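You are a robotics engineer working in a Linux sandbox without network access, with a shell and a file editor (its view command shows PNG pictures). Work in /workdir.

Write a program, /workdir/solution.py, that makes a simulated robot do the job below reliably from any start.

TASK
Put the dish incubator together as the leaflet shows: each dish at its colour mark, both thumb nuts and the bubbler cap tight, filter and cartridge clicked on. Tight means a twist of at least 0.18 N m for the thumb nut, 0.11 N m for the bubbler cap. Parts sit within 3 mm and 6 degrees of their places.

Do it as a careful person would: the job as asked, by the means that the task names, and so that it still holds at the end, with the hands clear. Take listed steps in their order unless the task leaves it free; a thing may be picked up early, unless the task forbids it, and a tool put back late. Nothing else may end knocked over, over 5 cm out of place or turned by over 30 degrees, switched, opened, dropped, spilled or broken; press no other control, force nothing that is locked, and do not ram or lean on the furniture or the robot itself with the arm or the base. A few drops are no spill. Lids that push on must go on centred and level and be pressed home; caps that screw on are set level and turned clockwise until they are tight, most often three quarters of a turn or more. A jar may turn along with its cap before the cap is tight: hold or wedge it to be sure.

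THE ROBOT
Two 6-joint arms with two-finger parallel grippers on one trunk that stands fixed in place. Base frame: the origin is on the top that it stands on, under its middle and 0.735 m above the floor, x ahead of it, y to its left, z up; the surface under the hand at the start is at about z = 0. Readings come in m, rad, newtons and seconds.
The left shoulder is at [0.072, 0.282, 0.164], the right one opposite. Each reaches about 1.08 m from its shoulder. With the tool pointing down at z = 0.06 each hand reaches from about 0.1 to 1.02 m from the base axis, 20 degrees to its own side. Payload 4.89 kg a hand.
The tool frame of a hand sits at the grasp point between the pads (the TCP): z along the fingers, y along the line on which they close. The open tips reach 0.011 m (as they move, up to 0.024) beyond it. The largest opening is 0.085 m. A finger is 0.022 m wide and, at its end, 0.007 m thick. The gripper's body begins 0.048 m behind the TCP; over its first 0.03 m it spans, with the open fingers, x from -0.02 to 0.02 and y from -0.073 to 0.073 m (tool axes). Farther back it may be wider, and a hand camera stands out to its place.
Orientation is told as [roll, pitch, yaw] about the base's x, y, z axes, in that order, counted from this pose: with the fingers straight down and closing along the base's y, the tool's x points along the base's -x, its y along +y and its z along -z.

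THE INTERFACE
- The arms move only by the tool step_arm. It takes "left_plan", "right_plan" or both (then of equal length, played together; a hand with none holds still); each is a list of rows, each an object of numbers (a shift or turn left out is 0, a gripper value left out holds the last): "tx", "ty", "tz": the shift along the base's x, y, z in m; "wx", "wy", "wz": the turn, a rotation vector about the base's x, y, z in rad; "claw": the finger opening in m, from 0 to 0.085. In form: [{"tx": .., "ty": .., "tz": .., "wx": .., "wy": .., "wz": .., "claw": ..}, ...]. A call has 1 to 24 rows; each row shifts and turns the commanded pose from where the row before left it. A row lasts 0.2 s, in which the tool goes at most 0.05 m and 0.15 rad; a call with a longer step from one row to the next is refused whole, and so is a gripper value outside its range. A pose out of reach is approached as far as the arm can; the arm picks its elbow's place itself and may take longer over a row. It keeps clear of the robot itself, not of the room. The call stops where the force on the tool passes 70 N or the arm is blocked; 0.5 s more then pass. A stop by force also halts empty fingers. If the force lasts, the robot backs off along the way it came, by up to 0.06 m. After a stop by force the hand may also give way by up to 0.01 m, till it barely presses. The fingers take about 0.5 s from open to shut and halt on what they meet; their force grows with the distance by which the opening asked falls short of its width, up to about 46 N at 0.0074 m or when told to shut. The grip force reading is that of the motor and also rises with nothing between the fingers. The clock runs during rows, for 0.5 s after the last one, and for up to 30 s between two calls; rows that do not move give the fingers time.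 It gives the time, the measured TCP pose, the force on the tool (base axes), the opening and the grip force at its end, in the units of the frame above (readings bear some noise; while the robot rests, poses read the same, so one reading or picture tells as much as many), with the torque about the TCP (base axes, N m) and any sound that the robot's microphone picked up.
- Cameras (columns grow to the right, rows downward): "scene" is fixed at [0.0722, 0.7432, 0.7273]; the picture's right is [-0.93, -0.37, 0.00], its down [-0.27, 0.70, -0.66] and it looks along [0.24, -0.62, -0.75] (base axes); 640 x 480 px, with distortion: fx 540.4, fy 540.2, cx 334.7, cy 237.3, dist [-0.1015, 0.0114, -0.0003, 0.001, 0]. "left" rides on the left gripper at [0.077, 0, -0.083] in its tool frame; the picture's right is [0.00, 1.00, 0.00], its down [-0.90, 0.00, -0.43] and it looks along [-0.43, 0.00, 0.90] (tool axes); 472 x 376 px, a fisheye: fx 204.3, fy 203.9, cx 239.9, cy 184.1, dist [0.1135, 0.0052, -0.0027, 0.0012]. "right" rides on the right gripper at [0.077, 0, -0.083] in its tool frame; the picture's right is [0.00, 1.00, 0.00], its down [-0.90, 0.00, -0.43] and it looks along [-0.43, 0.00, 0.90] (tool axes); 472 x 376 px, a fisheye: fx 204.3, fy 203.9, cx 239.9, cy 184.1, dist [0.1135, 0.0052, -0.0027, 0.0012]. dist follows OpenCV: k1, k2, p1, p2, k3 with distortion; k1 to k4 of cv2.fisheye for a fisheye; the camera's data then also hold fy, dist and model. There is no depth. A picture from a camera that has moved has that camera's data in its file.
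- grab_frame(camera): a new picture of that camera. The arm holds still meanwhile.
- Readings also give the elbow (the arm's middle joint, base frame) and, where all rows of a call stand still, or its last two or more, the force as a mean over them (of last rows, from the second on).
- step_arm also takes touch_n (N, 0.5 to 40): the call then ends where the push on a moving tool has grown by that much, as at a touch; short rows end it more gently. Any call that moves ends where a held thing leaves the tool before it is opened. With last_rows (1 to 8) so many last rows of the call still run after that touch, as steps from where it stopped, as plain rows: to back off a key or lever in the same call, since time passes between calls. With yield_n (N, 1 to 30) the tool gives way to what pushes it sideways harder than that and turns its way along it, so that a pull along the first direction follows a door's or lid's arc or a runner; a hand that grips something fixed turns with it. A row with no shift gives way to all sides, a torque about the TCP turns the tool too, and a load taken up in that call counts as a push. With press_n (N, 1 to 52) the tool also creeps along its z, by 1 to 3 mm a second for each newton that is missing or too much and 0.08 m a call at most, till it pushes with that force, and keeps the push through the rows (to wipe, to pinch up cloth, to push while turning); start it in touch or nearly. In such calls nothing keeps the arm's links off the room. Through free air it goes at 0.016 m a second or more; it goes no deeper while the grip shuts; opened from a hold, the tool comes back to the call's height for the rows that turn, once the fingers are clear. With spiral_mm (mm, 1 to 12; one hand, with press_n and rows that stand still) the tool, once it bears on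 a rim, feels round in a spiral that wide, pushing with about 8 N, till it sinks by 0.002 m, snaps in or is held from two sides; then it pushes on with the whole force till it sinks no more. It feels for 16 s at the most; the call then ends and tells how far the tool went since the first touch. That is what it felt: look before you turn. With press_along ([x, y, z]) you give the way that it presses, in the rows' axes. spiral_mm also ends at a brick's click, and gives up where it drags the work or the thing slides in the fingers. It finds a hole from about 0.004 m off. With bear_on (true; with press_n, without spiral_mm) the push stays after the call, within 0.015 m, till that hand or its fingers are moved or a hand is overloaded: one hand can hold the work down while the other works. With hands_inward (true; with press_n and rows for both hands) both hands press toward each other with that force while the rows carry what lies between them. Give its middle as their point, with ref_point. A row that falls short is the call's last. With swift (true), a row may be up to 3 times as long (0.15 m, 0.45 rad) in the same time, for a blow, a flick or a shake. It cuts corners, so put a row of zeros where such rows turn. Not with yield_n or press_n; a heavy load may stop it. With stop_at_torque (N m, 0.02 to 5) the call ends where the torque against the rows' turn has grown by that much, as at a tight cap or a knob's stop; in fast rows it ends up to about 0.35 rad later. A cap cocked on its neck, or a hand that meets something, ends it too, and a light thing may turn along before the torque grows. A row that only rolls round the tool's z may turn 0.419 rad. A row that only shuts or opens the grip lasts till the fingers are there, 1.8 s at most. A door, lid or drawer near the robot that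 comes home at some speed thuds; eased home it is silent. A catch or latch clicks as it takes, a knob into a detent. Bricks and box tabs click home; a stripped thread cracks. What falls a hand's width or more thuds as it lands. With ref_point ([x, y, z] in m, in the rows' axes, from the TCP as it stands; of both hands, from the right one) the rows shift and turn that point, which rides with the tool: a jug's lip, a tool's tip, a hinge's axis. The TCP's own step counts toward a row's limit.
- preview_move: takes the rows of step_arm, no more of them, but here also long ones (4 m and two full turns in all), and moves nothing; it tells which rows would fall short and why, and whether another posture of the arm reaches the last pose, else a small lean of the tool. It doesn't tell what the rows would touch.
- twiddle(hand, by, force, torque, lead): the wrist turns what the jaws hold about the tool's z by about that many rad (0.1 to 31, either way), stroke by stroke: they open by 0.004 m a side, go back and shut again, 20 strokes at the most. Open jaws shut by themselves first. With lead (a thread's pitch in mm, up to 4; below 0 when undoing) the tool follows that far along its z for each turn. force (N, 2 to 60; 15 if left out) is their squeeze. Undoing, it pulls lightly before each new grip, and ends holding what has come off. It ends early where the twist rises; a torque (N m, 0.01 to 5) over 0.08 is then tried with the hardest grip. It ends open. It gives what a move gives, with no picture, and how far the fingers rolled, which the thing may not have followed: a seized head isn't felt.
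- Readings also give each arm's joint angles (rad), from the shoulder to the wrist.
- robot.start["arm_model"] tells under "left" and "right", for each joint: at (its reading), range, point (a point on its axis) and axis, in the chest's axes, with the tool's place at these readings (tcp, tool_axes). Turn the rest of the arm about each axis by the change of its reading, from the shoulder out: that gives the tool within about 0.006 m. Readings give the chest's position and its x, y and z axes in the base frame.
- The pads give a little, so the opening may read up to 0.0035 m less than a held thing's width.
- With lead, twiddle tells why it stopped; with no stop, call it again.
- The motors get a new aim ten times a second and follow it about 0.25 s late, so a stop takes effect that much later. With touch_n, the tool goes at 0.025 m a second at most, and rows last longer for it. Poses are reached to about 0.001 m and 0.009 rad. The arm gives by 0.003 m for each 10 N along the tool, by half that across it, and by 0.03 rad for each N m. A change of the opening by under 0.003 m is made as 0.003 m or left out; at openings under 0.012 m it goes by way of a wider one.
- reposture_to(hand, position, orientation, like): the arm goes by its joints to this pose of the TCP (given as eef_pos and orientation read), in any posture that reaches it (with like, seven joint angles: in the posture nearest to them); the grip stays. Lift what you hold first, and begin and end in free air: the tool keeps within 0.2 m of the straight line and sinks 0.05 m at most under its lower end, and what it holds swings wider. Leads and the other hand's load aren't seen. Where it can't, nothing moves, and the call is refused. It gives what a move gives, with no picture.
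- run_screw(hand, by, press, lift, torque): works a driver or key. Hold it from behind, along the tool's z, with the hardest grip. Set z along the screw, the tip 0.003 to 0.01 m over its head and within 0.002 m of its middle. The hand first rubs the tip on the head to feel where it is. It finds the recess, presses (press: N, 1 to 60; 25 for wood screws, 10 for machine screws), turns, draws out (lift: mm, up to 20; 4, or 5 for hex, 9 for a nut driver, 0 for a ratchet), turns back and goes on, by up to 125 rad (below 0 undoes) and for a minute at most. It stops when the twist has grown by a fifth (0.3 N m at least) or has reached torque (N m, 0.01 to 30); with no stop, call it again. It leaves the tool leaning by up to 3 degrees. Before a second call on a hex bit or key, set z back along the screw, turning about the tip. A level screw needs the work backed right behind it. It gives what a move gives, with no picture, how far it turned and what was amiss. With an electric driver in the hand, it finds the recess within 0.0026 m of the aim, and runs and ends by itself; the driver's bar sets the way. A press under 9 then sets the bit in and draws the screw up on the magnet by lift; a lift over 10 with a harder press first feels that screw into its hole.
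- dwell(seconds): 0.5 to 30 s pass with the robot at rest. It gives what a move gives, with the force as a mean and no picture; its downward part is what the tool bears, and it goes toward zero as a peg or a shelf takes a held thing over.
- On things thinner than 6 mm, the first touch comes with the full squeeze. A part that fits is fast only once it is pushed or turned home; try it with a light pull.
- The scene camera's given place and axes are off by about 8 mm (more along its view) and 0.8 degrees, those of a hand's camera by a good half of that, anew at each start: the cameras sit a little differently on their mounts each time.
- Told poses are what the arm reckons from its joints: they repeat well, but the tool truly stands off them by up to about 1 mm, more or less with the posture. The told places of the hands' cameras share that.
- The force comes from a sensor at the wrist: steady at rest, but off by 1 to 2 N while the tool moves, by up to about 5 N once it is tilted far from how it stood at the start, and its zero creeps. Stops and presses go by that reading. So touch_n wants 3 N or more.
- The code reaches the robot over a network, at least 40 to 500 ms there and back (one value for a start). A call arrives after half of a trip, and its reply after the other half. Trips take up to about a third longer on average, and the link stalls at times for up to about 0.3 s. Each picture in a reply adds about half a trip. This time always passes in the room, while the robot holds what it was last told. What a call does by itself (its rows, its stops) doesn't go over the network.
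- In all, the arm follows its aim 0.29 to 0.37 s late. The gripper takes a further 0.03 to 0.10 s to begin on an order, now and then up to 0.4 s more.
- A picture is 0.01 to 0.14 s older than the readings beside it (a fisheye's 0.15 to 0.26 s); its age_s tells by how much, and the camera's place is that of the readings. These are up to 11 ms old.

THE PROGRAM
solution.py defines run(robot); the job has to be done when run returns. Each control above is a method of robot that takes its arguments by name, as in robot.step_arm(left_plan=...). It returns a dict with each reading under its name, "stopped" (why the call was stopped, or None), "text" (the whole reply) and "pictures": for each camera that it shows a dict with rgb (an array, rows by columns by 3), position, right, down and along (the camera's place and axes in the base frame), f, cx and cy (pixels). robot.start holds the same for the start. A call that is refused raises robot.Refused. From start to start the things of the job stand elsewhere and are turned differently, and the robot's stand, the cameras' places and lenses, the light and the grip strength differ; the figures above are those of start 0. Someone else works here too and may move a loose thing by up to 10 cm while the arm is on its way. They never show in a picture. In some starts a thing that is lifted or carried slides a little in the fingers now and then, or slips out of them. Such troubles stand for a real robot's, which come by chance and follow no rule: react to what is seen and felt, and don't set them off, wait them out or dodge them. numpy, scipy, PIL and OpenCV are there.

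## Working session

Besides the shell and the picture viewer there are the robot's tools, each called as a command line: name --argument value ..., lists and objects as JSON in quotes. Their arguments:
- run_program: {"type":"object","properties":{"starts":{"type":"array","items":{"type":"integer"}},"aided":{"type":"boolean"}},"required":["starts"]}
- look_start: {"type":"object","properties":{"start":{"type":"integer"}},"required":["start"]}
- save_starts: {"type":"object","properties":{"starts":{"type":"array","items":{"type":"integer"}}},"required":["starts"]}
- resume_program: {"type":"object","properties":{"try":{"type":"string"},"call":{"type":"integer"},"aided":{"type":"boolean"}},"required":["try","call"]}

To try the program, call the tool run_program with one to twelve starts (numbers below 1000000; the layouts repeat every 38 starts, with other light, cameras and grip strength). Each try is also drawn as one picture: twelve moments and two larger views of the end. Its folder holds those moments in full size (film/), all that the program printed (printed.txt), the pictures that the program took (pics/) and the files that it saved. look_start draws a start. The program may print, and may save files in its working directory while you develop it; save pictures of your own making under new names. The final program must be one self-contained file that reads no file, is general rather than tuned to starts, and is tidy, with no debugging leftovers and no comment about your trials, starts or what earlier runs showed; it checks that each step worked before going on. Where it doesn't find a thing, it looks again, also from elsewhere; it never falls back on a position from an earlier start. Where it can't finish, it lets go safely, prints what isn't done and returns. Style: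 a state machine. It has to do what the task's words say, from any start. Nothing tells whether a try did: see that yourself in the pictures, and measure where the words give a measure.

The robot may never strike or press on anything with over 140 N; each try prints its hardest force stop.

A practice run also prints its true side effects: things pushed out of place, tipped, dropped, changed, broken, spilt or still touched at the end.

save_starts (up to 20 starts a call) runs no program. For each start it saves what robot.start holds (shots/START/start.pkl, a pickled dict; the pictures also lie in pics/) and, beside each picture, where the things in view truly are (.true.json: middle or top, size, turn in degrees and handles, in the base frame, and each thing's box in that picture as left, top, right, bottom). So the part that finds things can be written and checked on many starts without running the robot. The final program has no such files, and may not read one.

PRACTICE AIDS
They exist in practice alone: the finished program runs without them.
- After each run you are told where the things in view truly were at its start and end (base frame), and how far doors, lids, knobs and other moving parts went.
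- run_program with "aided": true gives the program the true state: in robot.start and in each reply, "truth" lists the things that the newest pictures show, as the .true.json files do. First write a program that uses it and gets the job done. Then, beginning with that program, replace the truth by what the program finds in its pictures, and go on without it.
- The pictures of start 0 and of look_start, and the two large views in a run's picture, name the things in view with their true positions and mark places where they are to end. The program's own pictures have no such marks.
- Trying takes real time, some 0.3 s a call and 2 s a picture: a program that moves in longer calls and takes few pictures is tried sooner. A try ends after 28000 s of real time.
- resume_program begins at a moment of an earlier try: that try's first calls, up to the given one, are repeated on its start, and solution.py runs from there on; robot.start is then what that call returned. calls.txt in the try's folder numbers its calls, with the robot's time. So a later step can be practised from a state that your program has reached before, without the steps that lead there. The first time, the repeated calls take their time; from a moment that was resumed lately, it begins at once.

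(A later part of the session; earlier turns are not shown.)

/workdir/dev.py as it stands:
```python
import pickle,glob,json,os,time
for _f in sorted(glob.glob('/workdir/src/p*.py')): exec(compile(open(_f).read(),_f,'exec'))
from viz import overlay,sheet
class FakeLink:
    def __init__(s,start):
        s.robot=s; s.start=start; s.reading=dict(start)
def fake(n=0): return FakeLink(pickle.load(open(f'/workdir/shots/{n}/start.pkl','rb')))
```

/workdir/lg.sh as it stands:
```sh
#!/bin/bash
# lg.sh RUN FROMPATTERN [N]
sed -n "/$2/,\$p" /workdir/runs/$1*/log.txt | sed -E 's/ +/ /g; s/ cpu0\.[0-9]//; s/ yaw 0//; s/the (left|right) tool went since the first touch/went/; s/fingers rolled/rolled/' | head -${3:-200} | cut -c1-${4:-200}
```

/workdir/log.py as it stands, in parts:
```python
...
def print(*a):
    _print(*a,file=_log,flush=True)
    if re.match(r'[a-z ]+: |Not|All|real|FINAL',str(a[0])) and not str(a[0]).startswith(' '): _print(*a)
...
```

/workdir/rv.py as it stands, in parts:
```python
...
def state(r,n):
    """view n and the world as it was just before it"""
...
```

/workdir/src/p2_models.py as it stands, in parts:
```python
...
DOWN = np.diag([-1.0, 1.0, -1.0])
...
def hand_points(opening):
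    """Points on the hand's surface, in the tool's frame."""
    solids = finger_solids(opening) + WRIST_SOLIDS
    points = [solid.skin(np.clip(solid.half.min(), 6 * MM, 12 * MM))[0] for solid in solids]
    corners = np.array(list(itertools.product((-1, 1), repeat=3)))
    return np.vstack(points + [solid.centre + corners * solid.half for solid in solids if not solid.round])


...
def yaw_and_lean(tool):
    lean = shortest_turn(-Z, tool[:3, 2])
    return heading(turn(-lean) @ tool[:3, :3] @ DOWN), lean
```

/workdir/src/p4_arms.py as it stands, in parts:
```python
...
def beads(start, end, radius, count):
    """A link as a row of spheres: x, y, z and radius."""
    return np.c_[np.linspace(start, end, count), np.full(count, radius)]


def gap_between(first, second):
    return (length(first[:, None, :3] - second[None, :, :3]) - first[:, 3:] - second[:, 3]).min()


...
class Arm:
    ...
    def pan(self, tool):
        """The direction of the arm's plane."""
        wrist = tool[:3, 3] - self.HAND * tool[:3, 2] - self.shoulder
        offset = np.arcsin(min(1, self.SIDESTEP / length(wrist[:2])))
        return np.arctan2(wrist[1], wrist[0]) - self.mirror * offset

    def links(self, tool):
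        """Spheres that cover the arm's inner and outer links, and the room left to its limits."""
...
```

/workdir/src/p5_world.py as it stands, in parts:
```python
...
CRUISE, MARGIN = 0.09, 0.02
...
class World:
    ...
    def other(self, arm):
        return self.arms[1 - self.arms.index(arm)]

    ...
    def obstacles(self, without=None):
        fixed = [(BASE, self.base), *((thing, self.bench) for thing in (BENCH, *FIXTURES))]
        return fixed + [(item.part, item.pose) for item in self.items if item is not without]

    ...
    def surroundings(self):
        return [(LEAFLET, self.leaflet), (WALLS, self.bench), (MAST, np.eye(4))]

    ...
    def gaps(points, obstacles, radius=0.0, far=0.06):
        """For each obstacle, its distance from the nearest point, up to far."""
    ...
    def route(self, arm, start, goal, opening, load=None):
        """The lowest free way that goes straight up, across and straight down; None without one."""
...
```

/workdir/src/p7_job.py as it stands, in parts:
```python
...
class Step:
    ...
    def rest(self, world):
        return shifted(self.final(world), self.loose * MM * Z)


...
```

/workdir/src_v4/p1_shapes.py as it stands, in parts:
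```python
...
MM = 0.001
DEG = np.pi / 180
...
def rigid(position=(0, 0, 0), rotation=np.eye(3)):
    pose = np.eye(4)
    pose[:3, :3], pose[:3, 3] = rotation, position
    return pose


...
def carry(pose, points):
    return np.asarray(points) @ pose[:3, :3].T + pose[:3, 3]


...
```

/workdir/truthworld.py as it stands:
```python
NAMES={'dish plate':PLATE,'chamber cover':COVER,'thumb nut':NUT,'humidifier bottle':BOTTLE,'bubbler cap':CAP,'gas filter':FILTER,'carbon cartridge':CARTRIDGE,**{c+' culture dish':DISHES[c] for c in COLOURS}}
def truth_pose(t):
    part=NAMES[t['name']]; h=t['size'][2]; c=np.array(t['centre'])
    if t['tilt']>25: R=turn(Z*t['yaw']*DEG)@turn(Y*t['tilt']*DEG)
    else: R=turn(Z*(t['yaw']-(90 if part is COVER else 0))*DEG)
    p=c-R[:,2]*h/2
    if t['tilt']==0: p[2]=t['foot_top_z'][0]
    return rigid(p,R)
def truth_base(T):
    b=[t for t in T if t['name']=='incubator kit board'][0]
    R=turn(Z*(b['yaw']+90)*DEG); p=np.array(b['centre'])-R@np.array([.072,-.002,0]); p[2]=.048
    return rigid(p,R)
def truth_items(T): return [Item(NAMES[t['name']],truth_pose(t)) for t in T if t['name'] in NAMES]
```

run_program --starts '[83,108,116,118,120,122,124,127,130,131,132,133]' --aided true

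```text
start 83: the program ran to its end; ended at 291 s after 154 calls; force stops 0; side effects: none; picture: runs/029_start83/film.png
truly, at the start (base frame, m): dish plate middle [0.462, 0.157, 0.015], turned -29.0 degrees; dish plate middle [0.299, 0.461, 0.015], turned 68.0 degrees; blue culture dish middle [0.17, -0.153, 0.015], turned -103.0 degrees; red culture dish middle [0.248, -0.104, 0.015], turned -103.0 degrees; green culture dish middle [0.233, -0.167, 0.015], turned -103.0 degrees; yellow culture dish middle [0.184, -0.09, 0.015], turned -103.0 degrees; chamber cover middle [0.521, 0.361, 0.037], turned 126.0 degrees; humidifier bottle middle [0.286, -0.328, 0.038], turned 149.0 degrees; thumb nut middle [0.178, -0.298, 0.013], turned 171.0 degrees; thumb nut middle [0.261, -0.24, 0.015], turned -80.0 degrees; bubbler cap middle [0.391, -0.253, 0.025], turned 147.0 degrees; gas filter middle [0.3, -0.182, 0.024], turned -103.0 degrees; carbon cartridge middle [0.352, -0.177, 0.021], turned -121.0 degrees; incubator leaflet middle [0.591, 0.013, 0.133], turned -103.0 degrees; incubator kit board middle [0.328, 0.073, 0.023], turned -103.0 degrees
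truly, at the end (base frame, m): dish plate middle [0.279, 0.181, 0.055], turned -102.0 degrees; dish plate middle [0.26, 0.098, 0.055], turned 77.0 degrees; blue culture dish middle [0.304, 0.177, 0.064], turned -77.0 degrees; red culture dish middle [0.285, 0.092, 0.066], turned 0.0 degrees; yellow culture dish middle [0.184, -0.09, 0.015], turned -103.0 degrees; chamber cover middle [0.521, 0.361, 0.037], turned 126.0 degrees; humidifier bottle middle [0.287, -0.327, 0.038], turned 149.0 degrees; thumb nut middle [0.178, -0.298, 0.013], turned 171.0 degrees; bubbler cap middle [0.39, -0.236, 0.025], turned 96.0 degrees; carbon cartridge middle [0.351, -0.179, 0.021], turned -125.0 degrees; incubator base middle [0.258, 0.088, 0.055], turned -103.0 degrees; incubator kit board middle [0.328, 0.073, 0.023], turned -103.0 degrees
red dish: the left hand did not get where it was sent: stopped in row 17 (left hand): the held thing left the tool; the commanded pose is now the measured one
red dish: there is no free way for the right hand
red dish: there is no free way for the right hand
red dish: there is no free way for the right hand
red dish: there is no free way for the right hand
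red dish: there is no free way for the right hand
red dish: there is no free way for the right hand
Not done: red dish, green dish, yellow dish, cover, thumb nut, thumb nut, bottle, bubbler cap, gas filter, cartridge
real 620 s, calls 154, pictures 37

start 108: the program ran to its end; ended at 1580 s after 579 calls; force stops 0; side effects: none; picture: runs/029_start108/film.png
truly, at the start (base frame, m): dish plate middle [0.158, 0.038, 0.013], turned -15.0 degrees; dish plate middle [0.192, 0.165, 0.015], turned -29.0 degrees; blue culture dish middle [0.197, -0.468, 0.015], turned 102.0 degrees; red culture dish middle [0.259, -0.397, 0.015], turned -93.0 degrees; green culture dish middle [0.256, -0.462, 0.015], turned -93.0 degrees; yellow culture dish middle [0.194, -0.394, 0.015], turned -93.0 degrees; chamber cover middle [0.389, 0.038, 0.037], turned -93.0 degrees; humidifier bottle middle [0.095, -0.559, 0.018], turned 156.0 degrees; thumb nut middle [0.188, -0.526, 0.015], turned -93.0 degrees; thumb nut middle [0.305, -0.525, 0.015], turned -25.0 degrees; bubbler cap middle [0.349, -0.585, 0.025], turned 128.0 degrees; gas filter middle [0.324, -0.465, 0.024], turned -93.0 degrees; carbon cartridge middle [0.418, -0.512, 0.021], turned 32.0 degrees; incubator leaflet middle [0.578, -0.245, 0.133], turned -92.0 degrees; incubator kit board middle [0.308, -0.209, 0.023], turned -93.0 degrees; incubator base middle [0.236, -0.205, 0.055], turned -93.0 degrees
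truly, at the end (base frame, m): dish plate middle [0.236, -0.198, 0.055], turned 88.0 degrees; dish plate middle [0.239, -0.112, 0.055], turned 88.0 degrees; blue culture dish middle [0.265, -0.113, 0.064], turned 178.0 degrees; red culture dish middle [0.261, -0.199, 0.064], turned -32.0 degrees; green culture dish middle [0.214, -0.11, 0.064], turned -55.0 degrees; yellow culture dish middle [0.211, -0.196, 0.064], turned -158.0 degrees; chamber cover middle [0.238, -0.154, 0.077], turned -92.0 degrees; humidifier bottle middle [0.262, -0.296, 0.082], turned -2.0 degrees; thumb nut middle [0.281, -0.156, 0.093], turned -82.0 degrees; thumb nut middle [0.193, -0.152, 0.093], turned -7.0 degrees; bubbler cap middle [0.262, -0.296, 0.099], turned -34.0 degrees; gas filter middle [0.262, -0.296, 0.137], turned -68.0 degrees; carbon cartridge middle [0.191, -0.302, 0.077], turned 118.0 degrees
thumb nut: the fingers did not close on it
bubbler cap: it does not go in
All done.
real 3399 s, calls 579, pictures 73

start 116: the program ran to its end; ended at 542 s after 314 calls; force stops 0; side effects: none; picture: runs/029_start116/film.png
truly, at the start (base frame, m): dish plate middle [0.41, 0.122, 0.015], turned 99.0 degrees; dish plate middle [0.262, 0.384, 0.015], turned 43.0 degrees; blue culture dish middle [0.222, -0.224, 0.015], turned -90.0 degrees; red culture dish middle [0.288, -0.159, 0.015], turned -90.0 degrees; green culture dish middle [0.287, -0.224, 0.015], turned -90.0 degrees; yellow culture dish middle [0.223, -0.159, 0.015], turned -90.0 degrees; chamber cover middle [0.424, 0.373, 0.037], turned 107.0 degrees; humidifier bottle middle [0.431, -0.062, 0.042], turned -37.0 degrees; thumb nut middle [0.205, -0.273, 0.015], turned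 88.0 degrees; thumb nut middle [0.301, -0.301, 0.015], turned 35.0 degrees; bubbler cap middle [0.39, -0.318, 0.025], turned -56.0 degrees; gas filter middle [0.355, -0.225, 0.024], turned -90.0 degrees; carbon cartridge middle [0.451, -0.203, 0.021], turned -87.0 degrees; incubator leaflet middle [0.599, 0.028, 0.133], turned -90.0 degrees; incubator kit board middle [0.329, 0.03, 0.023], turned -90.0 degrees
truly, at the end (base frame, m): dish plate middle [0.258, 0.126, 0.055], turned 90.0 degrees; dish plate middle [0.257, 0.039, 0.055], turned 90.0 degrees; blue culture dish middle [0.285, 0.126, 0.064], turned -51.0 degrees; red culture dish middle [0.284, 0.038, 0.064], turned -94.0 degrees; green culture dish middle [0.232, 0.126, 0.064], turned -71.0 degrees; yellow culture dish middle [0.232, 0.039, 0.064], turned 174.0 degrees; chamber cover middle [0.424, 0.373, 0.037], turned 107.0 degrees; humidifier bottle middle [0.431, -0.062, 0.042], turned -37.0 degrees; thumb nut middle [0.205, -0.273, 0.015], turned 88.0 degrees; thumb nut middle [0.301, -0.301, 0.015], turned 35.0 degrees; bubbler cap middle [0.39, -0.318, 0.025], turned -56.0 degrees; gas filter middle [0.355, -0.225, 0.024], turned -90.0 degrees; carbon cartridge middle [0.451, -0.205, 0.021], turned -103.0 degrees
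dish plate: it cannot be made out from above
dish plate: it lies otherwise than it seemed
dish plate: it cannot be made out from above
cover: it is no longer where it was seen
cover: it is no longer where it was seen
cover: it is no longer where it was seen
cover: it is no longer where it was seen
cover: it is no longer where it was seen
cover: it is no longer where it was seen
cover: it is no longer where it was seen
Not done: cover, thumb nut, thumb nut, bottle, bubbler cap, gas filter, cartridge
real 977 s, calls 314, pictures 77

start 118: the program ran to its end; ended at 1231 s after 374 calls; force stops 0; side effects: none; picture: runs/029_start118/film.png
truly, at the start (base frame, m): dish plate middle [0.267, 0.214, 0.015], turned -87.0 degrees; dish plate middle [0.204, 0.304, 0.015], turned 70.0 degrees; blue culture dish middle [0.233, -0.246, 0.015], turned -90.0 degrees; red culture dish middle [0.328, -0.177, 0.015], turned -15.0 degrees; green culture dish middle [0.298, -0.246, 0.015], turned -90.0 degrees; yellow culture dish middle [0.263, -0.177, 0.015], turned -92.0 degrees; chamber cover middle [0.436, 0.269, 0.037], turned -91.0 degrees; humidifier bottle middle [0.416, -0.138, 0.042], turned 36.0 degrees; thumb nut middle [0.219, -0.325, 0.015], turned -41.0 degrees; thumb nut middle [0.289, -0.367, 0.015], turned -152.0 degrees; bubbler cap middle [0.351, -0.305, 0.025], turned -177.0 degrees; gas filter middle [0.426, -0.202, 0.024], turned 63.0 degrees; carbon cartridge middle [0.467, -0.288, 0.021], turned 125.0 degrees; incubator leaflet middle [0.61, 0.006, 0.133], turned -90.0 degrees; incubator kit board middle [0.34, 0.008, 0.023], turned -90.0 degrees; incubator base middle [0.268, 0.009, 0.055], turned -90.0 degrees
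truly, at the end (base frame, m): dish plate middle [0.268, 0.103, 0.055], turned -90.0 degrees; dish plate middle [0.268, 0.018, 0.055], turned -90.0 degrees; blue culture dish middle [0.294, 0.103, 0.064], turned -77.0 degrees; red culture dish middle [0.294, 0.018, 0.064], turned -54.0 degrees; green culture dish middle [0.242, 0.103, 0.064], turned -47.0 degrees; yellow culture dish middle [0.243, 0.018, 0.064], turned 150.0 degrees; chamber cover middle [0.268, 0.061, 0.077], turned -91.0 degrees; humidifier bottle middle [0.298, -0.082, 0.082], turned 0.0 degrees; thumb nut middle [0.312, 0.061, 0.093], turned 40.0 degrees; thumb nut middle [0.224, 0.061, 0.093], turned -131.0 degrees; bubbler cap middle [0.298, -0.082, 0.099], turned 44.0 degrees; gas filter middle [0.298, -0.082, 0.137], turned 72.0 degrees; carbon cartridge middle [0.227, -0.089, 0.077], turned 97.0 degrees
All done.
real 2460 s, calls 374, pictures 64

start 120: the program ran to its end; ended at 1184 s after 553 calls; force stops 0; side effects: none; picture: runs/029_start120/film.png
truly, at the start (base frame, m): dish plate middle [0.25, 0.217, 0.015], turned -85.0 degrees; dish plate middle [0.228, 0.375, 0.015], turned -79.0 degrees; blue culture dish middle [0.232, -0.244, 0.015], turned -88.0 degrees; red culture dish middle [0.295, -0.177, 0.015], turned -88.0 degrees; green culture dish middle [0.297, -0.242, 0.015], turned -88.0 degrees; yellow culture dish middle [0.23, -0.179, 0.015], turned -88.0 degrees; chamber cover middle [0.393, 0.265, 0.037], turned -88.0 degrees; humidifier bottle middle [0.348, -0.365, 0.042], turned -1.0 degrees; thumb nut middle [0.234, -0.311, 0.015], turned -88.0 degrees; thumb nut middle [0.286, -0.322, 0.015], turned 104.0 degrees; bubbler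 cap middle [0.426, -0.347, 0.025], turned 135.0 degrees; gas filter middle [0.446, -0.283, 0.024], turned 25.0 degrees; carbon cartridge middle [0.461, -0.208, 0.021], turned 178.0 degrees; incubator leaflet middle [0.6, 0.021, 0.133], turned -88.0 degrees; incubator kit board middle [0.33, 0.014, 0.023], turned -88.0 degrees
truly, at the end (base frame, m): dish plate middle [0.256, 0.106, 0.055], turned -89.0 degrees; dish plate middle [0.255, 0.107, 0.068], turned -89.0 degrees; blue culture dish middle [0.232, -0.244, 0.015], turned -88.0 degrees; red culture dish middle [0.295, -0.177, 0.015], turned -88.0 degrees; green culture dish middle [0.297, -0.242, 0.015], turned -88.0 degrees; yellow culture dish middle [0.23, -0.179, 0.015], turned -88.0 degrees; chamber cover middle [0.393, 0.265, 0.037], turned -88.0 degrees; humidifier bottle middle [0.348, -0.365, 0.042], turned -1.0 degrees; thumb nut middle [0.234, -0.311, 0.015], turned -88.0 degrees; thumb nut middle [0.286, -0.322, 0.015], turned 104.0 degrees; bubbler cap middle [0.413, -0.359, 0.025], turned -135.0 degrees; gas filter middle [0.446, -0.283, 0.024], turned 25.0 degrees; carbon cartridge middle [0.461, -0.205, 0.021], turned 88.0 degrees
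dish plate: the left hand did not get where it was sent: stopped in row 2 (left hand): the held thing left the tool; the commanded pose is now the measured one
dish plate: it does not go in
dish plate: it does not go in
dish plate: it does not go in
dish plate: it does not go in
dish plate: it does not go in
dish plate: it does not go in
Not done: dish plate, dish plate, blue dish, red dish, green dish, yellow dish, cover, thumb nut, thumb nut, bottle, bubbler cap, gas filter, cartridge
real 2202 s, calls 553, pictures 31

start 122: the program ran to its end; ended at 1249 s after 416 calls; force stops 2, the hardest at 94 N; side effects: none; picture: runs/029_start122/film.png
truly, at the start (base frame, m): dish plate middle [0.439, 0.031, 0.015], turned 62.0 degrees; dish plate middle [0.28, 0.309, 0.015], turned 31.0 degrees; blue culture dish middle [0.208, -0.171, 0.015], turned -99.0 degrees; red culture dish middle [0.331, -0.113, 0.015], turned -159.0 degrees; green culture dish middle [0.272, -0.181, 0.015], turned -99.0 degrees; yellow culture dish middle [0.218, -0.107, 0.015], turned -99.0 degrees; chamber cover middle [0.55, 0.335, 0.037], turned 167.0 degrees; humidifier bottle middle [0.211, -0.288, 0.042], turned 12.0 degrees; thumb nut middle [0.197, -0.237, 0.015], turned -99.0 degrees; thumb nut middle [0.261, -0.247, 0.015], turned -99.0 degrees; bubbler cap middle [0.406, -0.248, 0.025], turned -9.0 degrees; gas filter middle [0.339, -0.192, 0.024], turned -99.0 degrees; carbon cartridge middle [0.577, -0.264, 0.013], turned -27.0 degrees; incubator leaflet middle [0.618, 0.021, 0.133], turned -99.0 degrees; incubator kit board middle [0.352, 0.064, 0.023], turned -99.0 degrees; incubator base middle [0.281, 0.076, 0.055], turned -99.0 degrees
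truly, at the end (base frame, m): dish plate middle [0.283, 0.085, 0.055], turned 81.0 degrees; dish plate middle [0.297, 0.17, 0.055], turned -99.0 degrees; blue culture dish middle [0.323, 0.166, 0.064], turned -94.0 degrees; red culture dish middle [0.309, 0.08, 0.064], turned 164.0 degrees; green culture dish middle [0.271, 0.175, 0.064], turned -28.0 degrees; yellow culture dish middle [0.258, 0.089, 0.064], turned -52.0 degrees; chamber cover middle [0.29, 0.127, 0.077], turned 81.0 degrees; humidifier bottle middle [0.297, -0.017, 0.082], turned 81.0 degrees; thumb nut middle [0.333, 0.12, 0.093], turned -57.0 degrees; thumb nut middle [0.246, 0.134, 0.093], turned -57.0 degrees; bubbler cap middle [0.297, -0.017, 0.099], turned 119.0 degrees; gas filter middle [0.297, -0.017, 0.137], turned -70.0 degrees; carbon cartridge middle [0.226, -0.014, 0.077], turned -97.0 degrees
cartridge: the right hand did not get where it was sent: stopped in row 2 (right hand): the force on the tool passed its limit at 94 N (the readings are from after the stop); the commanded pose is now the measured one
cartridge: the right hand did not get where it was sent: stopped in row 2 (right hand): the force on the tool passed its limit at 92 N (the readings are from after the stop); the commanded pose is now the measured one
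cartridge: the right hand did not get where it was sent: out of reach
cartridge: the right hand did not get where it was sent: out of reach
All done.
real 2503 s, calls 416, pictures 67

start 124: the program ran to its end; ended at 1025 s after 349 calls; force stops 0; side effects: none; picture: runs/029_start124/film.png
truly, at the start (base frame, m): dish plate middle [0.357, 0.058, 0.015], turned 112.0 degrees; dish plate middle [0.112, 0.215, 0.015], turned 175.0 degrees; blue culture dish middle [0.257, -0.317, 0.015], turned 110.0 degrees; red culture dish middle [0.303, -0.235, 0.015], turned -162.0 degrees; green culture dish middle [0.325, -0.311, 0.015], turned -77.0 degrees; yellow culture dish middle [0.247, -0.263, 0.015], turned -77.0 degrees; chamber cover middle [0.315, 0.206, 0.037], turned -77.0 degrees; humidifier bottle middle [0.382, -0.078, 0.042], turned 153.0 degrees; thumb nut middle [0.29, -0.447, 0.015], turned 179.0 degrees; thumb nut middle [0.303, -0.373, 0.015], turned -158.0 degrees; bubbler cap middle [0.499, -0.382, 0.025], turned -37.0 degrees; gas filter middle [0.384, -0.283, 0.024], turned 42.0 degrees; carbon cartridge middle [0.518, -0.297, 0.021], turned 16.0 degrees; incubator leaflet middle [0.567, 0.008, 0.133], turned -77.0 degrees
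truly, at the end (base frame, m): dish plate middle [0.232, -0.062, 0.055], turned -76.0 degrees; dish plate middle [0.213, 0.022, 0.055], turned -77.0 degrees; blue culture dish middle [0.237, 0.028, 0.064], turned 117.0 degrees; red culture dish middle [0.258, -0.056, 0.064], turned -54.0 degrees; green culture dish middle [0.187, 0.017, 0.064], turned -47.0 degrees; yellow culture dish middle [0.208, -0.068, 0.064], turned -29.0 degrees; chamber cover middle [0.221, -0.02, 0.077], turned -77.0 degrees; humidifier bottle middle [0.285, -0.151, 0.082], turned 104.0 degrees; thumb nut middle [0.18, -0.03, 0.093], turned -117.0 degrees; thumb nut middle [0.265, -0.01, 0.093], turned -40.0 degrees; bubbler cap middle [0.515, -0.427, 0.027], turned 160.0 degrees; gas filter middle [0.384, -0.283, 0.024], turned 42.0 degrees; carbon cartridge middle [0.517, -0.295, 0.021], turned 104.0 degrees
bubbler cap: it is no longer where it was seen
bubbler cap: it is no longer where it was seen
bubbler cap: it is no longer where it was seen
bubbler cap: it cannot be made out from above
bubbler cap: it is no longer where it was seen
bubbler cap: it is no longer where it was seen
bubbler cap: it is no longer where it was seen
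Not done: bubbler cap, gas filter, cartridge
real 2019 s, calls 349, pictures 71

start 127: the program ran to its end; ended at 1202 s after 407 calls; force stops 0; side effects: none; picture: runs/029_start127/film.png
truly, at the start (base frame, m): dish plate middle [0.304, 0.159, 0.015], turned -95.0 degrees; dish plate middle [0.32, 0.346, 0.013], turned 27.0 degrees; blue culture dish middle [0.213, -0.293, 0.015], turned -98.0 degrees; red culture dish middle [0.286, -0.237, 0.015], turned -98.0 degrees; green culture dish middle [0.278, -0.301, 0.015], turned -98.0 degrees; yellow culture dish middle [0.222, -0.228, 0.015], turned -98.0 degrees; chamber cover middle [0.485, 0.266, 0.037], turned -165.0 degrees; humidifier bottle middle [0.416, -0.021, 0.042], turned -97.0 degrees; thumb nut middle [0.204, -0.359, 0.015], turned -98.0 degrees; thumb nut middle [0.248, -0.349, 0.015], turned -168.0 degrees; bubbler cap middle [0.297, -0.387, 0.025], turned 162.0 degrees; gas filter middle [0.345, -0.31, 0.024], turned -98.0 degrees; carbon cartridge middle [0.398, -0.314, 0.021], turned 131.0 degrees; incubator leaflet middle [0.62, -0.08, 0.133], turned -97.0 degrees; incubator kit board middle [0.351, -0.054, 0.023], turned -98.0 degrees; incubator base middle [0.28, -0.044, 0.055], turned -98.0 degrees
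truly, at the end (base frame, m): dish plate middle [0.292, 0.05, 0.055], turned -97.0 degrees; dish plate middle [0.281, -0.036, 0.055], turned 83.0 degrees; blue culture dish middle [0.317, 0.046, 0.064], turned -88.0 degrees; red culture dish middle [0.306, -0.039, 0.064], turned 11.0 degrees; green culture dish middle [0.266, 0.054, 0.064], turned -120.0 degrees; yellow culture dish middle [0.256, -0.033, 0.064], turned 156.0 degrees; chamber cover middle [0.288, 0.007, 0.077], turned 83.0 degrees; humidifier bottle middle [0.297, -0.137, 0.082], turned 172.0 degrees; thumb nut middle [0.33, 0.002, 0.093], turned -4.0 degrees; thumb nut middle [0.243, 0.013, 0.093], turned 170.0 degrees; bubbler cap middle [0.297, -0.137, 0.099], turned -21.0 degrees; gas filter middle [0.297, -0.137, 0.137], turned -72.0 degrees; carbon cartridge middle [0.227, -0.136, 0.077], turned 92.0 degrees
All done.
real 2432 s, calls 407, pictures 68

start 130: the program ran to its end; ended at 205 s after 82 calls; force stops 0; side effects: none; picture: runs/029_start130/film.png
truly, at the start (base frame, m): dish plate middle [0.233, 0.084, 0.015], turned -77.0 degrees; dish plate middle [0.202, 0.248, 0.015], turned 2.0 degrees; blue culture dish middle [0.289, -0.409, 0.015], turned -10.0 degrees; red culture dish middle [0.334, -0.299, 0.015], turned -80.0 degrees; green culture dish middle [0.345, -0.363, 0.015], turned -80.0 degrees; yellow culture dish middle [0.27, -0.31, 0.015], turned -80.0 degrees; chamber cover middle [0.368, 0.153, 0.037], turned -80.0 degrees; humidifier bottle middle [0.452, -0.102, 0.042], turned -77.0 degrees; thumb nut middle [0.302, -0.475, 0.015], turned 105.0 degrees; thumb nut middle [0.356, -0.429, 0.015], turned -80.0 degrees; bubbler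 cap middle [0.509, -0.415, 0.025], turned 0.0 degrees; gas filter middle [0.401, -0.338, 0.024], turned -82.0 degrees; carbon cartridge middle [0.459, -0.348, 0.021], turned -66.0 degrees; incubator leaflet middle [0.607, -0.051, 0.133], turned -80.0 degrees; incubator kit board middle [0.341, -0.105, 0.023], turned -80.0 degrees; incubator base middle [0.27, -0.117, 0.055], turned -80.0 degrees
truly, at the end (base frame, m): dish plate middle [0.255, -0.024, 0.055], turned -80.0 degrees; dish plate middle [0.269, -0.109, 0.055], turned -80.0 degrees; blue culture dish middle [0.289, -0.41, 0.015], turned -10.0 degrees; red culture dish middle [0.334, -0.299, 0.015], turned -80.0 degrees; green culture dish middle [0.345, -0.363, 0.015], turned -80.0 degrees; yellow culture dish middle [0.27, -0.31, 0.015], turned -80.0 degrees; chamber cover middle [0.368, 0.153, 0.037], turned -80.0 degrees; humidifier bottle middle [0.452, -0.102, 0.042], turned -77.0 degrees; thumb nut middle [0.302, -0.475, 0.015], turned 105.0 degrees; thumb nut middle [0.356, -0.429, 0.015], turned -80.0 degrees; bubbler cap middle [0.51, -0.432, 0.025], turned -90.0 degrees; gas filter middle [0.401, -0.338, 0.024], turned -82.0 degrees; carbon cartridge middle [0.456, -0.349, 0.021], turned -152.0 degrees; incubator base middle [0.27, -0.117, 0.055], turned -80.0 degrees; incubator kit board middle [0.341, -0.105, 0.023], turned -80.0 degrees
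blue dish: there is no free way for the left hand
blue dish: there is no free way for the left hand
blue dish: there is no free way for the left hand
blue dish: there is no free way for the left hand
blue dish: there is no free way for the left hand
blue dish: there is no free way for the left hand
blue dish: there is no free way for the left hand
Not done: blue dish, red dish, green dish, yellow dish, cover, thumb nut, thumb nut, bottle, bubbler cap, gas filter, cartridge
real 424 s, calls 82, pictures 20

start 131: the program ran to its end; ended at 1207 s after 406 calls; force stops 0; side effects: none; picture: runs/029_start131/film.png
truly, at the start (base frame, m): dish plate middle [0.175, 0.071, 0.015], turned 112.0 degrees; dish plate middle [0.145, 0.241, 0.015], turned 29.0 degrees; blue culture dish middle [0.291, -0.359, 0.015], turned -77.0 degrees; red culture dish middle [0.368, -0.281, 0.015], turned 72.0 degrees; green culture dish middle [0.354, -0.344, 0.015], turned -77.0 degrees; yellow culture dish middle [0.276, -0.296, 0.015], turned -77.0 degrees; chamber cover middle [0.345, 0.173, 0.037], turned -77.0 degrees; humidifier bottle middle [0.398, 0.045, 0.042], turned 72.0 degrees; thumb nut middle [0.299, -0.451, 0.015], turned -151.0 degrees; thumb nut middle [0.349, -0.413, 0.015], turned -113.0 degrees; bubbler cap middle [0.436, -0.425, 0.025], turned 161.0 degrees; gas filter middle [0.42, -0.328, 0.024], turned -77.0 degrees; carbon cartridge middle [0.533, -0.314, 0.021], turned -55.0 degrees; incubator leaflet middle [0.597, -0.025, 0.133], turned -77.0 degrees; incubator base middle [0.264, -0.103, 0.055], turned -77.0 degrees; incubator kit board middle [0.335, -0.087, 0.023], turned -77.0 degrees
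truly, at the end (base frame, m): dish plate middle [0.241, -0.012, 0.055], turned 104.0 degrees; dish plate middle [0.262, -0.095, 0.055], turned 103.0 degrees; blue culture dish middle [0.267, -0.006, 0.064], turned -103.0 degrees; red culture dish middle [0.288, -0.088, 0.064], turned -175.0 degrees; green culture dish middle [0.216, -0.017, 0.064], turned -22.0 degrees; yellow culture dish middle [0.237, -0.1, 0.064], turned -28.0 degrees; chamber cover middle [0.252, -0.053, 0.077], turned -77.0 degrees; humidifier bottle middle [0.313, -0.183, 0.082], turned 14.0 degrees; thumb nut middle [0.209, -0.063, 0.093], turned -55.0 degrees; thumb nut middle [0.295, -0.043, 0.093], turned -112.0 degrees; bubbler cap middle [0.313, -0.183, 0.099], turned 102.0 degrees; gas filter middle [0.313, -0.183, 0.137], turned -35.0 degrees; carbon cartridge middle [0.249, -0.208, 0.077], turned 155.0 degrees
dish plate: the right hand met something on its way down
dish plate: the right hand met something on its way down
All done.
real 2515 s, calls 406, pictures 68

start 132: the program ran to its end; ended at 1168 s after 375 calls; force stops 0; side effects: none; picture: runs/029_start132/film.png
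truly, at the start (base frame, m): dish plate middle [0.27, 0.119, 0.015], turned -85.0 degrees; dish plate middle [0.189, 0.257, 0.015], turned 54.0 degrees; blue culture dish middle [0.254, -0.341, 0.015], turned -88.0 degrees; red culture dish middle [0.317, -0.26, 0.015], turned 16.0 degrees; green culture dish middle [0.319, -0.339, 0.015], turned -88.0 degrees; yellow culture dish middle [0.236, -0.263, 0.015], turned -8.0 degrees; chamber cover middle [0.413, 0.169, 0.037], turned -88.0 degrees; humidifier bottle middle [0.481, -0.217, 0.042], turned -172.0 degrees; thumb nut middle [0.305, -0.46, 0.015], turned 47.0 degrees; thumb nut middle [0.372, -0.392, 0.015], turned 160.0 degrees; bubbler cap middle [0.456, -0.358, 0.025], turned 135.0 degrees; gas filter middle [0.387, -0.337, 0.024], turned -88.0 degrees; carbon cartridge middle [0.428, -0.292, 0.021], turned 95.0 degrees; incubator leaflet middle [0.621, -0.075, 0.133], turned -88.0 degrees; incubator kit board middle [0.351, -0.083, 0.023], turned -88.0 degrees; incubator base middle [0.279, -0.085, 0.055], turned -88.0 degrees
truly, at the end (base frame, m): dish plate middle [0.276, 0.01, 0.055], turned -88.0 degrees; dish plate middle [0.279, -0.076, 0.055], turned -88.0 degrees; blue culture dish middle [0.302, 0.011, 0.064], turned -109.0 degrees; red culture dish middle [0.304, -0.074, 0.064], turned 128.0 degrees; green culture dish middle [0.249, 0.009, 0.064], turned -48.0 degrees; yellow culture dish middle [0.253, -0.077, 0.064], turned 44.0 degrees; chamber cover middle [0.277, -0.033, 0.077], turned -89.0 degrees; humidifier bottle middle [0.312, -0.174, 0.082], turned -178.0 degrees; thumb nut middle [0.321, -0.032, 0.093], turned 97.0 degrees; thumb nut middle [0.233, -0.035, 0.093],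 turned -169.0 degrees; bubbler cap middle [0.312, -0.174, 0.099], turned -6.0 degrees; gas filter middle [0.312, -0.174, 0.137], turned -87.0 degrees; carbon cartridge middle [0.242, -0.185, 0.077], turned 141.0 degrees
bottle: it is no longer where it was seen
All done.
real 2315 s, calls 375, pictures 66

start 133: the program ran to its end; ended at 1307 s after 443 calls; force stops 0; side effects: none; picture: runs/029_start133/film.png
truly, at the start (base frame, m): dish plate middle [0.432, 0.224, 0.015], turned -9.0 degrees; dish plate middle [0.294, 0.46, 0.015], turned 95.0 degrees; blue culture dish middle [0.199, -0.197, 0.015], turned 64.0 degrees; red culture dish middle [0.314, -0.104, 0.015], turned 99.0 degrees; green culture dish middle [0.306, -0.207, 0.015], turned 83.0 degrees; yellow culture dish middle [0.211, -0.087, 0.015], turned -92.0 degrees; chamber cover middle [0.466, 0.423, 0.037], turned -143.0 degrees; humidifier bottle middle [0.455, 0.117, 0.042], turned -144.0 degrees; thumb nut middle [0.206, -0.27, 0.015], turned -140.0 degrees; thumb nut middle [0.288, -0.267, 0.015], turned -150.0 degrees; bubbler cap middle [0.426, -0.249, 0.025], turned -166.0 degrees; gas filter middle [0.342, -0.157, 0.024], turned -92.0 degrees; carbon cartridge middle [0.391, -0.189, 0.021], turned -161.0 degrees; incubator leaflet middle [0.593, 0.088, 0.133], turned -92.0 degrees; incubator kit board middle [0.324, 0.099, 0.023], turned -92.0 degrees
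truly, at the end (base frame, m): dish plate middle [0.251, 0.11, 0.055], turned -92.0 degrees; dish plate middle [0.255, 0.197, 0.055], turned 88.0 degrees; blue culture dish middle [0.281, 0.195, 0.064], turned 99.0 degrees; red culture dish middle [0.276, 0.109, 0.064], turned 57.0 degrees; green culture dish middle [0.23, 0.198, 0.064], turned 89.0 degrees; yellow culture dish middle [0.224, 0.111, 0.064], turned -55.0 degrees; chamber cover middle [0.252, 0.153, 0.077], turned 88.0 degrees; humidifier bottle middle [0.278, 0.011, 0.082], turned -92.0 degrees; thumb nut middle [0.297, 0.152, 0.093], turned -116.0 degrees; thumb nut middle [0.209, 0.155, 0.093], turned -121.0 degrees; bubbler cap middle [0.278, 0.011, 0.099], turned 35.0 degrees; gas filter middle [0.278, 0.011, 0.137], turned -30.0 degrees; carbon cartridge middle [0.207, 0.005, 0.077], turned 97.0 degrees
All done.
real 2649 s, calls 443, pictures 66
```

```bash
cd /workdir && cat > t37.py <<'E'
from rv import *
import sys
def parts(w,a,t,op=.085):
    P=carry(t,hand_points(op)); inner,outer,room=a.links(t); hand=np.c_[P[::5],np.zeros(len(P[::5]))]; o=w.other(a); mv=np.vstack([hand,outer])
    oh=beads(o.rest[:3, 3], carry(o.rest, (0.03, 0, -0.1)), 0.08, 2)
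    return np.round(np.array([room,gap_between(hand,inner)-.03,gap_between(mv,np.vstack([*o.links(o.rest)[:2],oh]))-.012,*w.gaps(mv[:,:3],w.surroundings(),mv[:,3])-.012,w.gaps(outer[:,:3],w.obstacles(),outer[:,3]).min()-.015,P[:,2].min()-CRUISE])/MM)
if __name__=='__main__':
  for r,n in (('029_start83',36),('029_start130',19)):
    v,w,e=state(r,n); a=w.arms[v.x['side']=='right']; print(r,v.label,a.side,'lim self other leaflet wall mast obst cruise')
    print(v.tool[:3,3]/MM,yaw_and_lean(v.tool)[0]/DEG,a.pan(v.tool)/DEG,parts(w,a,v.tool),'rest',a.rest[:3,3]/MM)
    for z in (.14,.2,.3,.4,.5,.62): print(z,parts(w,a,rigid((*v.tool[:2,3],z),v.tool[:3,:3])),parts(w,a,rigid((*a.rest[:2,3],z),DOWN)))
    W=w.route(a,v.tool,a.rest,.085); print(W and len(W))
E
python3 t37.py; ./lg.sh 029_start130 'blue dish' 12; ./lg.sh 029_start83 'left the tool' 12
```

```text
029_start83 seek right lim self other leaflet wall mast obst cruise
[184.2 354.9 220.4] 33.97662643475783 71.04131816385254 [ 62. 357.   7.  48.  48.  14.  45. 119.] rest [ 329.9 -220.   619.9]
0.14 [ 91. 380.  -3.  48.  48.   6.  45.  39.] [144. 129. 356.  48.   1.  48.  45.  39.]
0.2 [ 70. 363.  22.  48.  48.  13.  45.  99.] [188. 155. 331.  48. -11.  48.  45.  99.]
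0.3 [ 27. 327. -65.  48.  48.  10.  45. 199.] [188. 205. 303.  48. -18.  48.  45. 199.]
0.4 [ -27.  272. -102.   48.   48.  -28.   45.  299.] [188. 242. 294.  48. -14.  48.  45. 299.]
0.5 [ -88.  316. -127.   48.   48.  -15.   45.  399.] [186. 257. 276.  48.  -0.  48.  45. 399.]
0.62 [-171.  382. -116.   48.   48.    4.   45.  519.] [ 72. 223. 277.  48.  32.  48.  45. 519.]
None
029_start130 approach left lim self other leaflet wall mast obst cruise
[ 288.9 -409.1   97.5] -66.11915767057225 -65.54855604159772 [ 30. 345.  80.  48.  48.   1.  45.  -4.] rest [329.9 220.  619.9]
0.14 [ 19. 333.  81.  48.  48.   1.  45.  39.] [144. 130. 356.  48.  48.  48.  45.  39.]
0.2 [  0. 312.  29.  48.  48.   1.  45.  99.] [188. 153. 331.  48.  48.  48.  45.  99.]
0.3 [-40. 289. -61.  48.  48.   4.  45. 199.] [188. 204. 303.  48.  48.  48.  45. 199.]
0.4 [ -90.  322. -117.   48.   48.    1.   45.  299.] [188. 241. 296.  48.  48.  48.  45. 299.]
0.5 [-147.  364.  -87.   48.   48.    3.   45.  399.] [186. 257. 275.  48.  48.  48.  45. 399.]
0.62 [-225.  427. -120.   48.   48.   10.   45.  519.] [ 72. 222. 275.  48.  48.  48.  45. 519.]
26
inspect blue dish c70 v18 t146 r300 cpu2.8 
plan blue dish c72 v19 t154 r312 left lean 0/0 gap 9.8/5.8 aside False
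approach blue dish c76 v19 t164 r327 err[-0.7 -0.3 -0. ] tilt 0/0
grip blue dish c79 v20 t172 r337 w 36.5
deliver blue dish c79 v20 t172 r337 hold err[-0.4 -0.9 0.7] tilt 0/0 base[ 0.6 -0.5]
blue dish: there is no free way for the left hand
recover blue dish c79 v20 t172 r341 cpu4.6 
put_aside blue dish c79 v20 t172 r342 
blue dish: there is no free way for the left hand
recover blue dish c79 v20 t172 r346 cpu4.6 
put_aside blue dish c79 v20 t172 r346 
blue dish: there is no free way for the left hand
 . step_arm ['stopped in row 17 (left hand): the held thing left the tool'] z 116.0
deliver red dish c113 v25 t228 r487 hold err[ 37.6 196. 78.5] tilt 0/0 base[-0.1 0.1]
red dish: the left hand did not get where it was sent: stopped in row 17 (left hand): the held thing left the tool; the commanded pose is now the measured one
recover red dish c114 v25 t230 r491 
seek red dish c154 v25 t291 r614 cpu3.8 
red dish: there is no free way for the right hand
recover red dish c154 v37 t291 r614 
seek red dish c154 v37 t291 r615 cpu1.0 
red dish: there is no free way for the right hand
recover red dish c154 v37 t291 r615 
seek red dish c154 v37 t291 r616 
red dish: there is no free way for the right hand
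```

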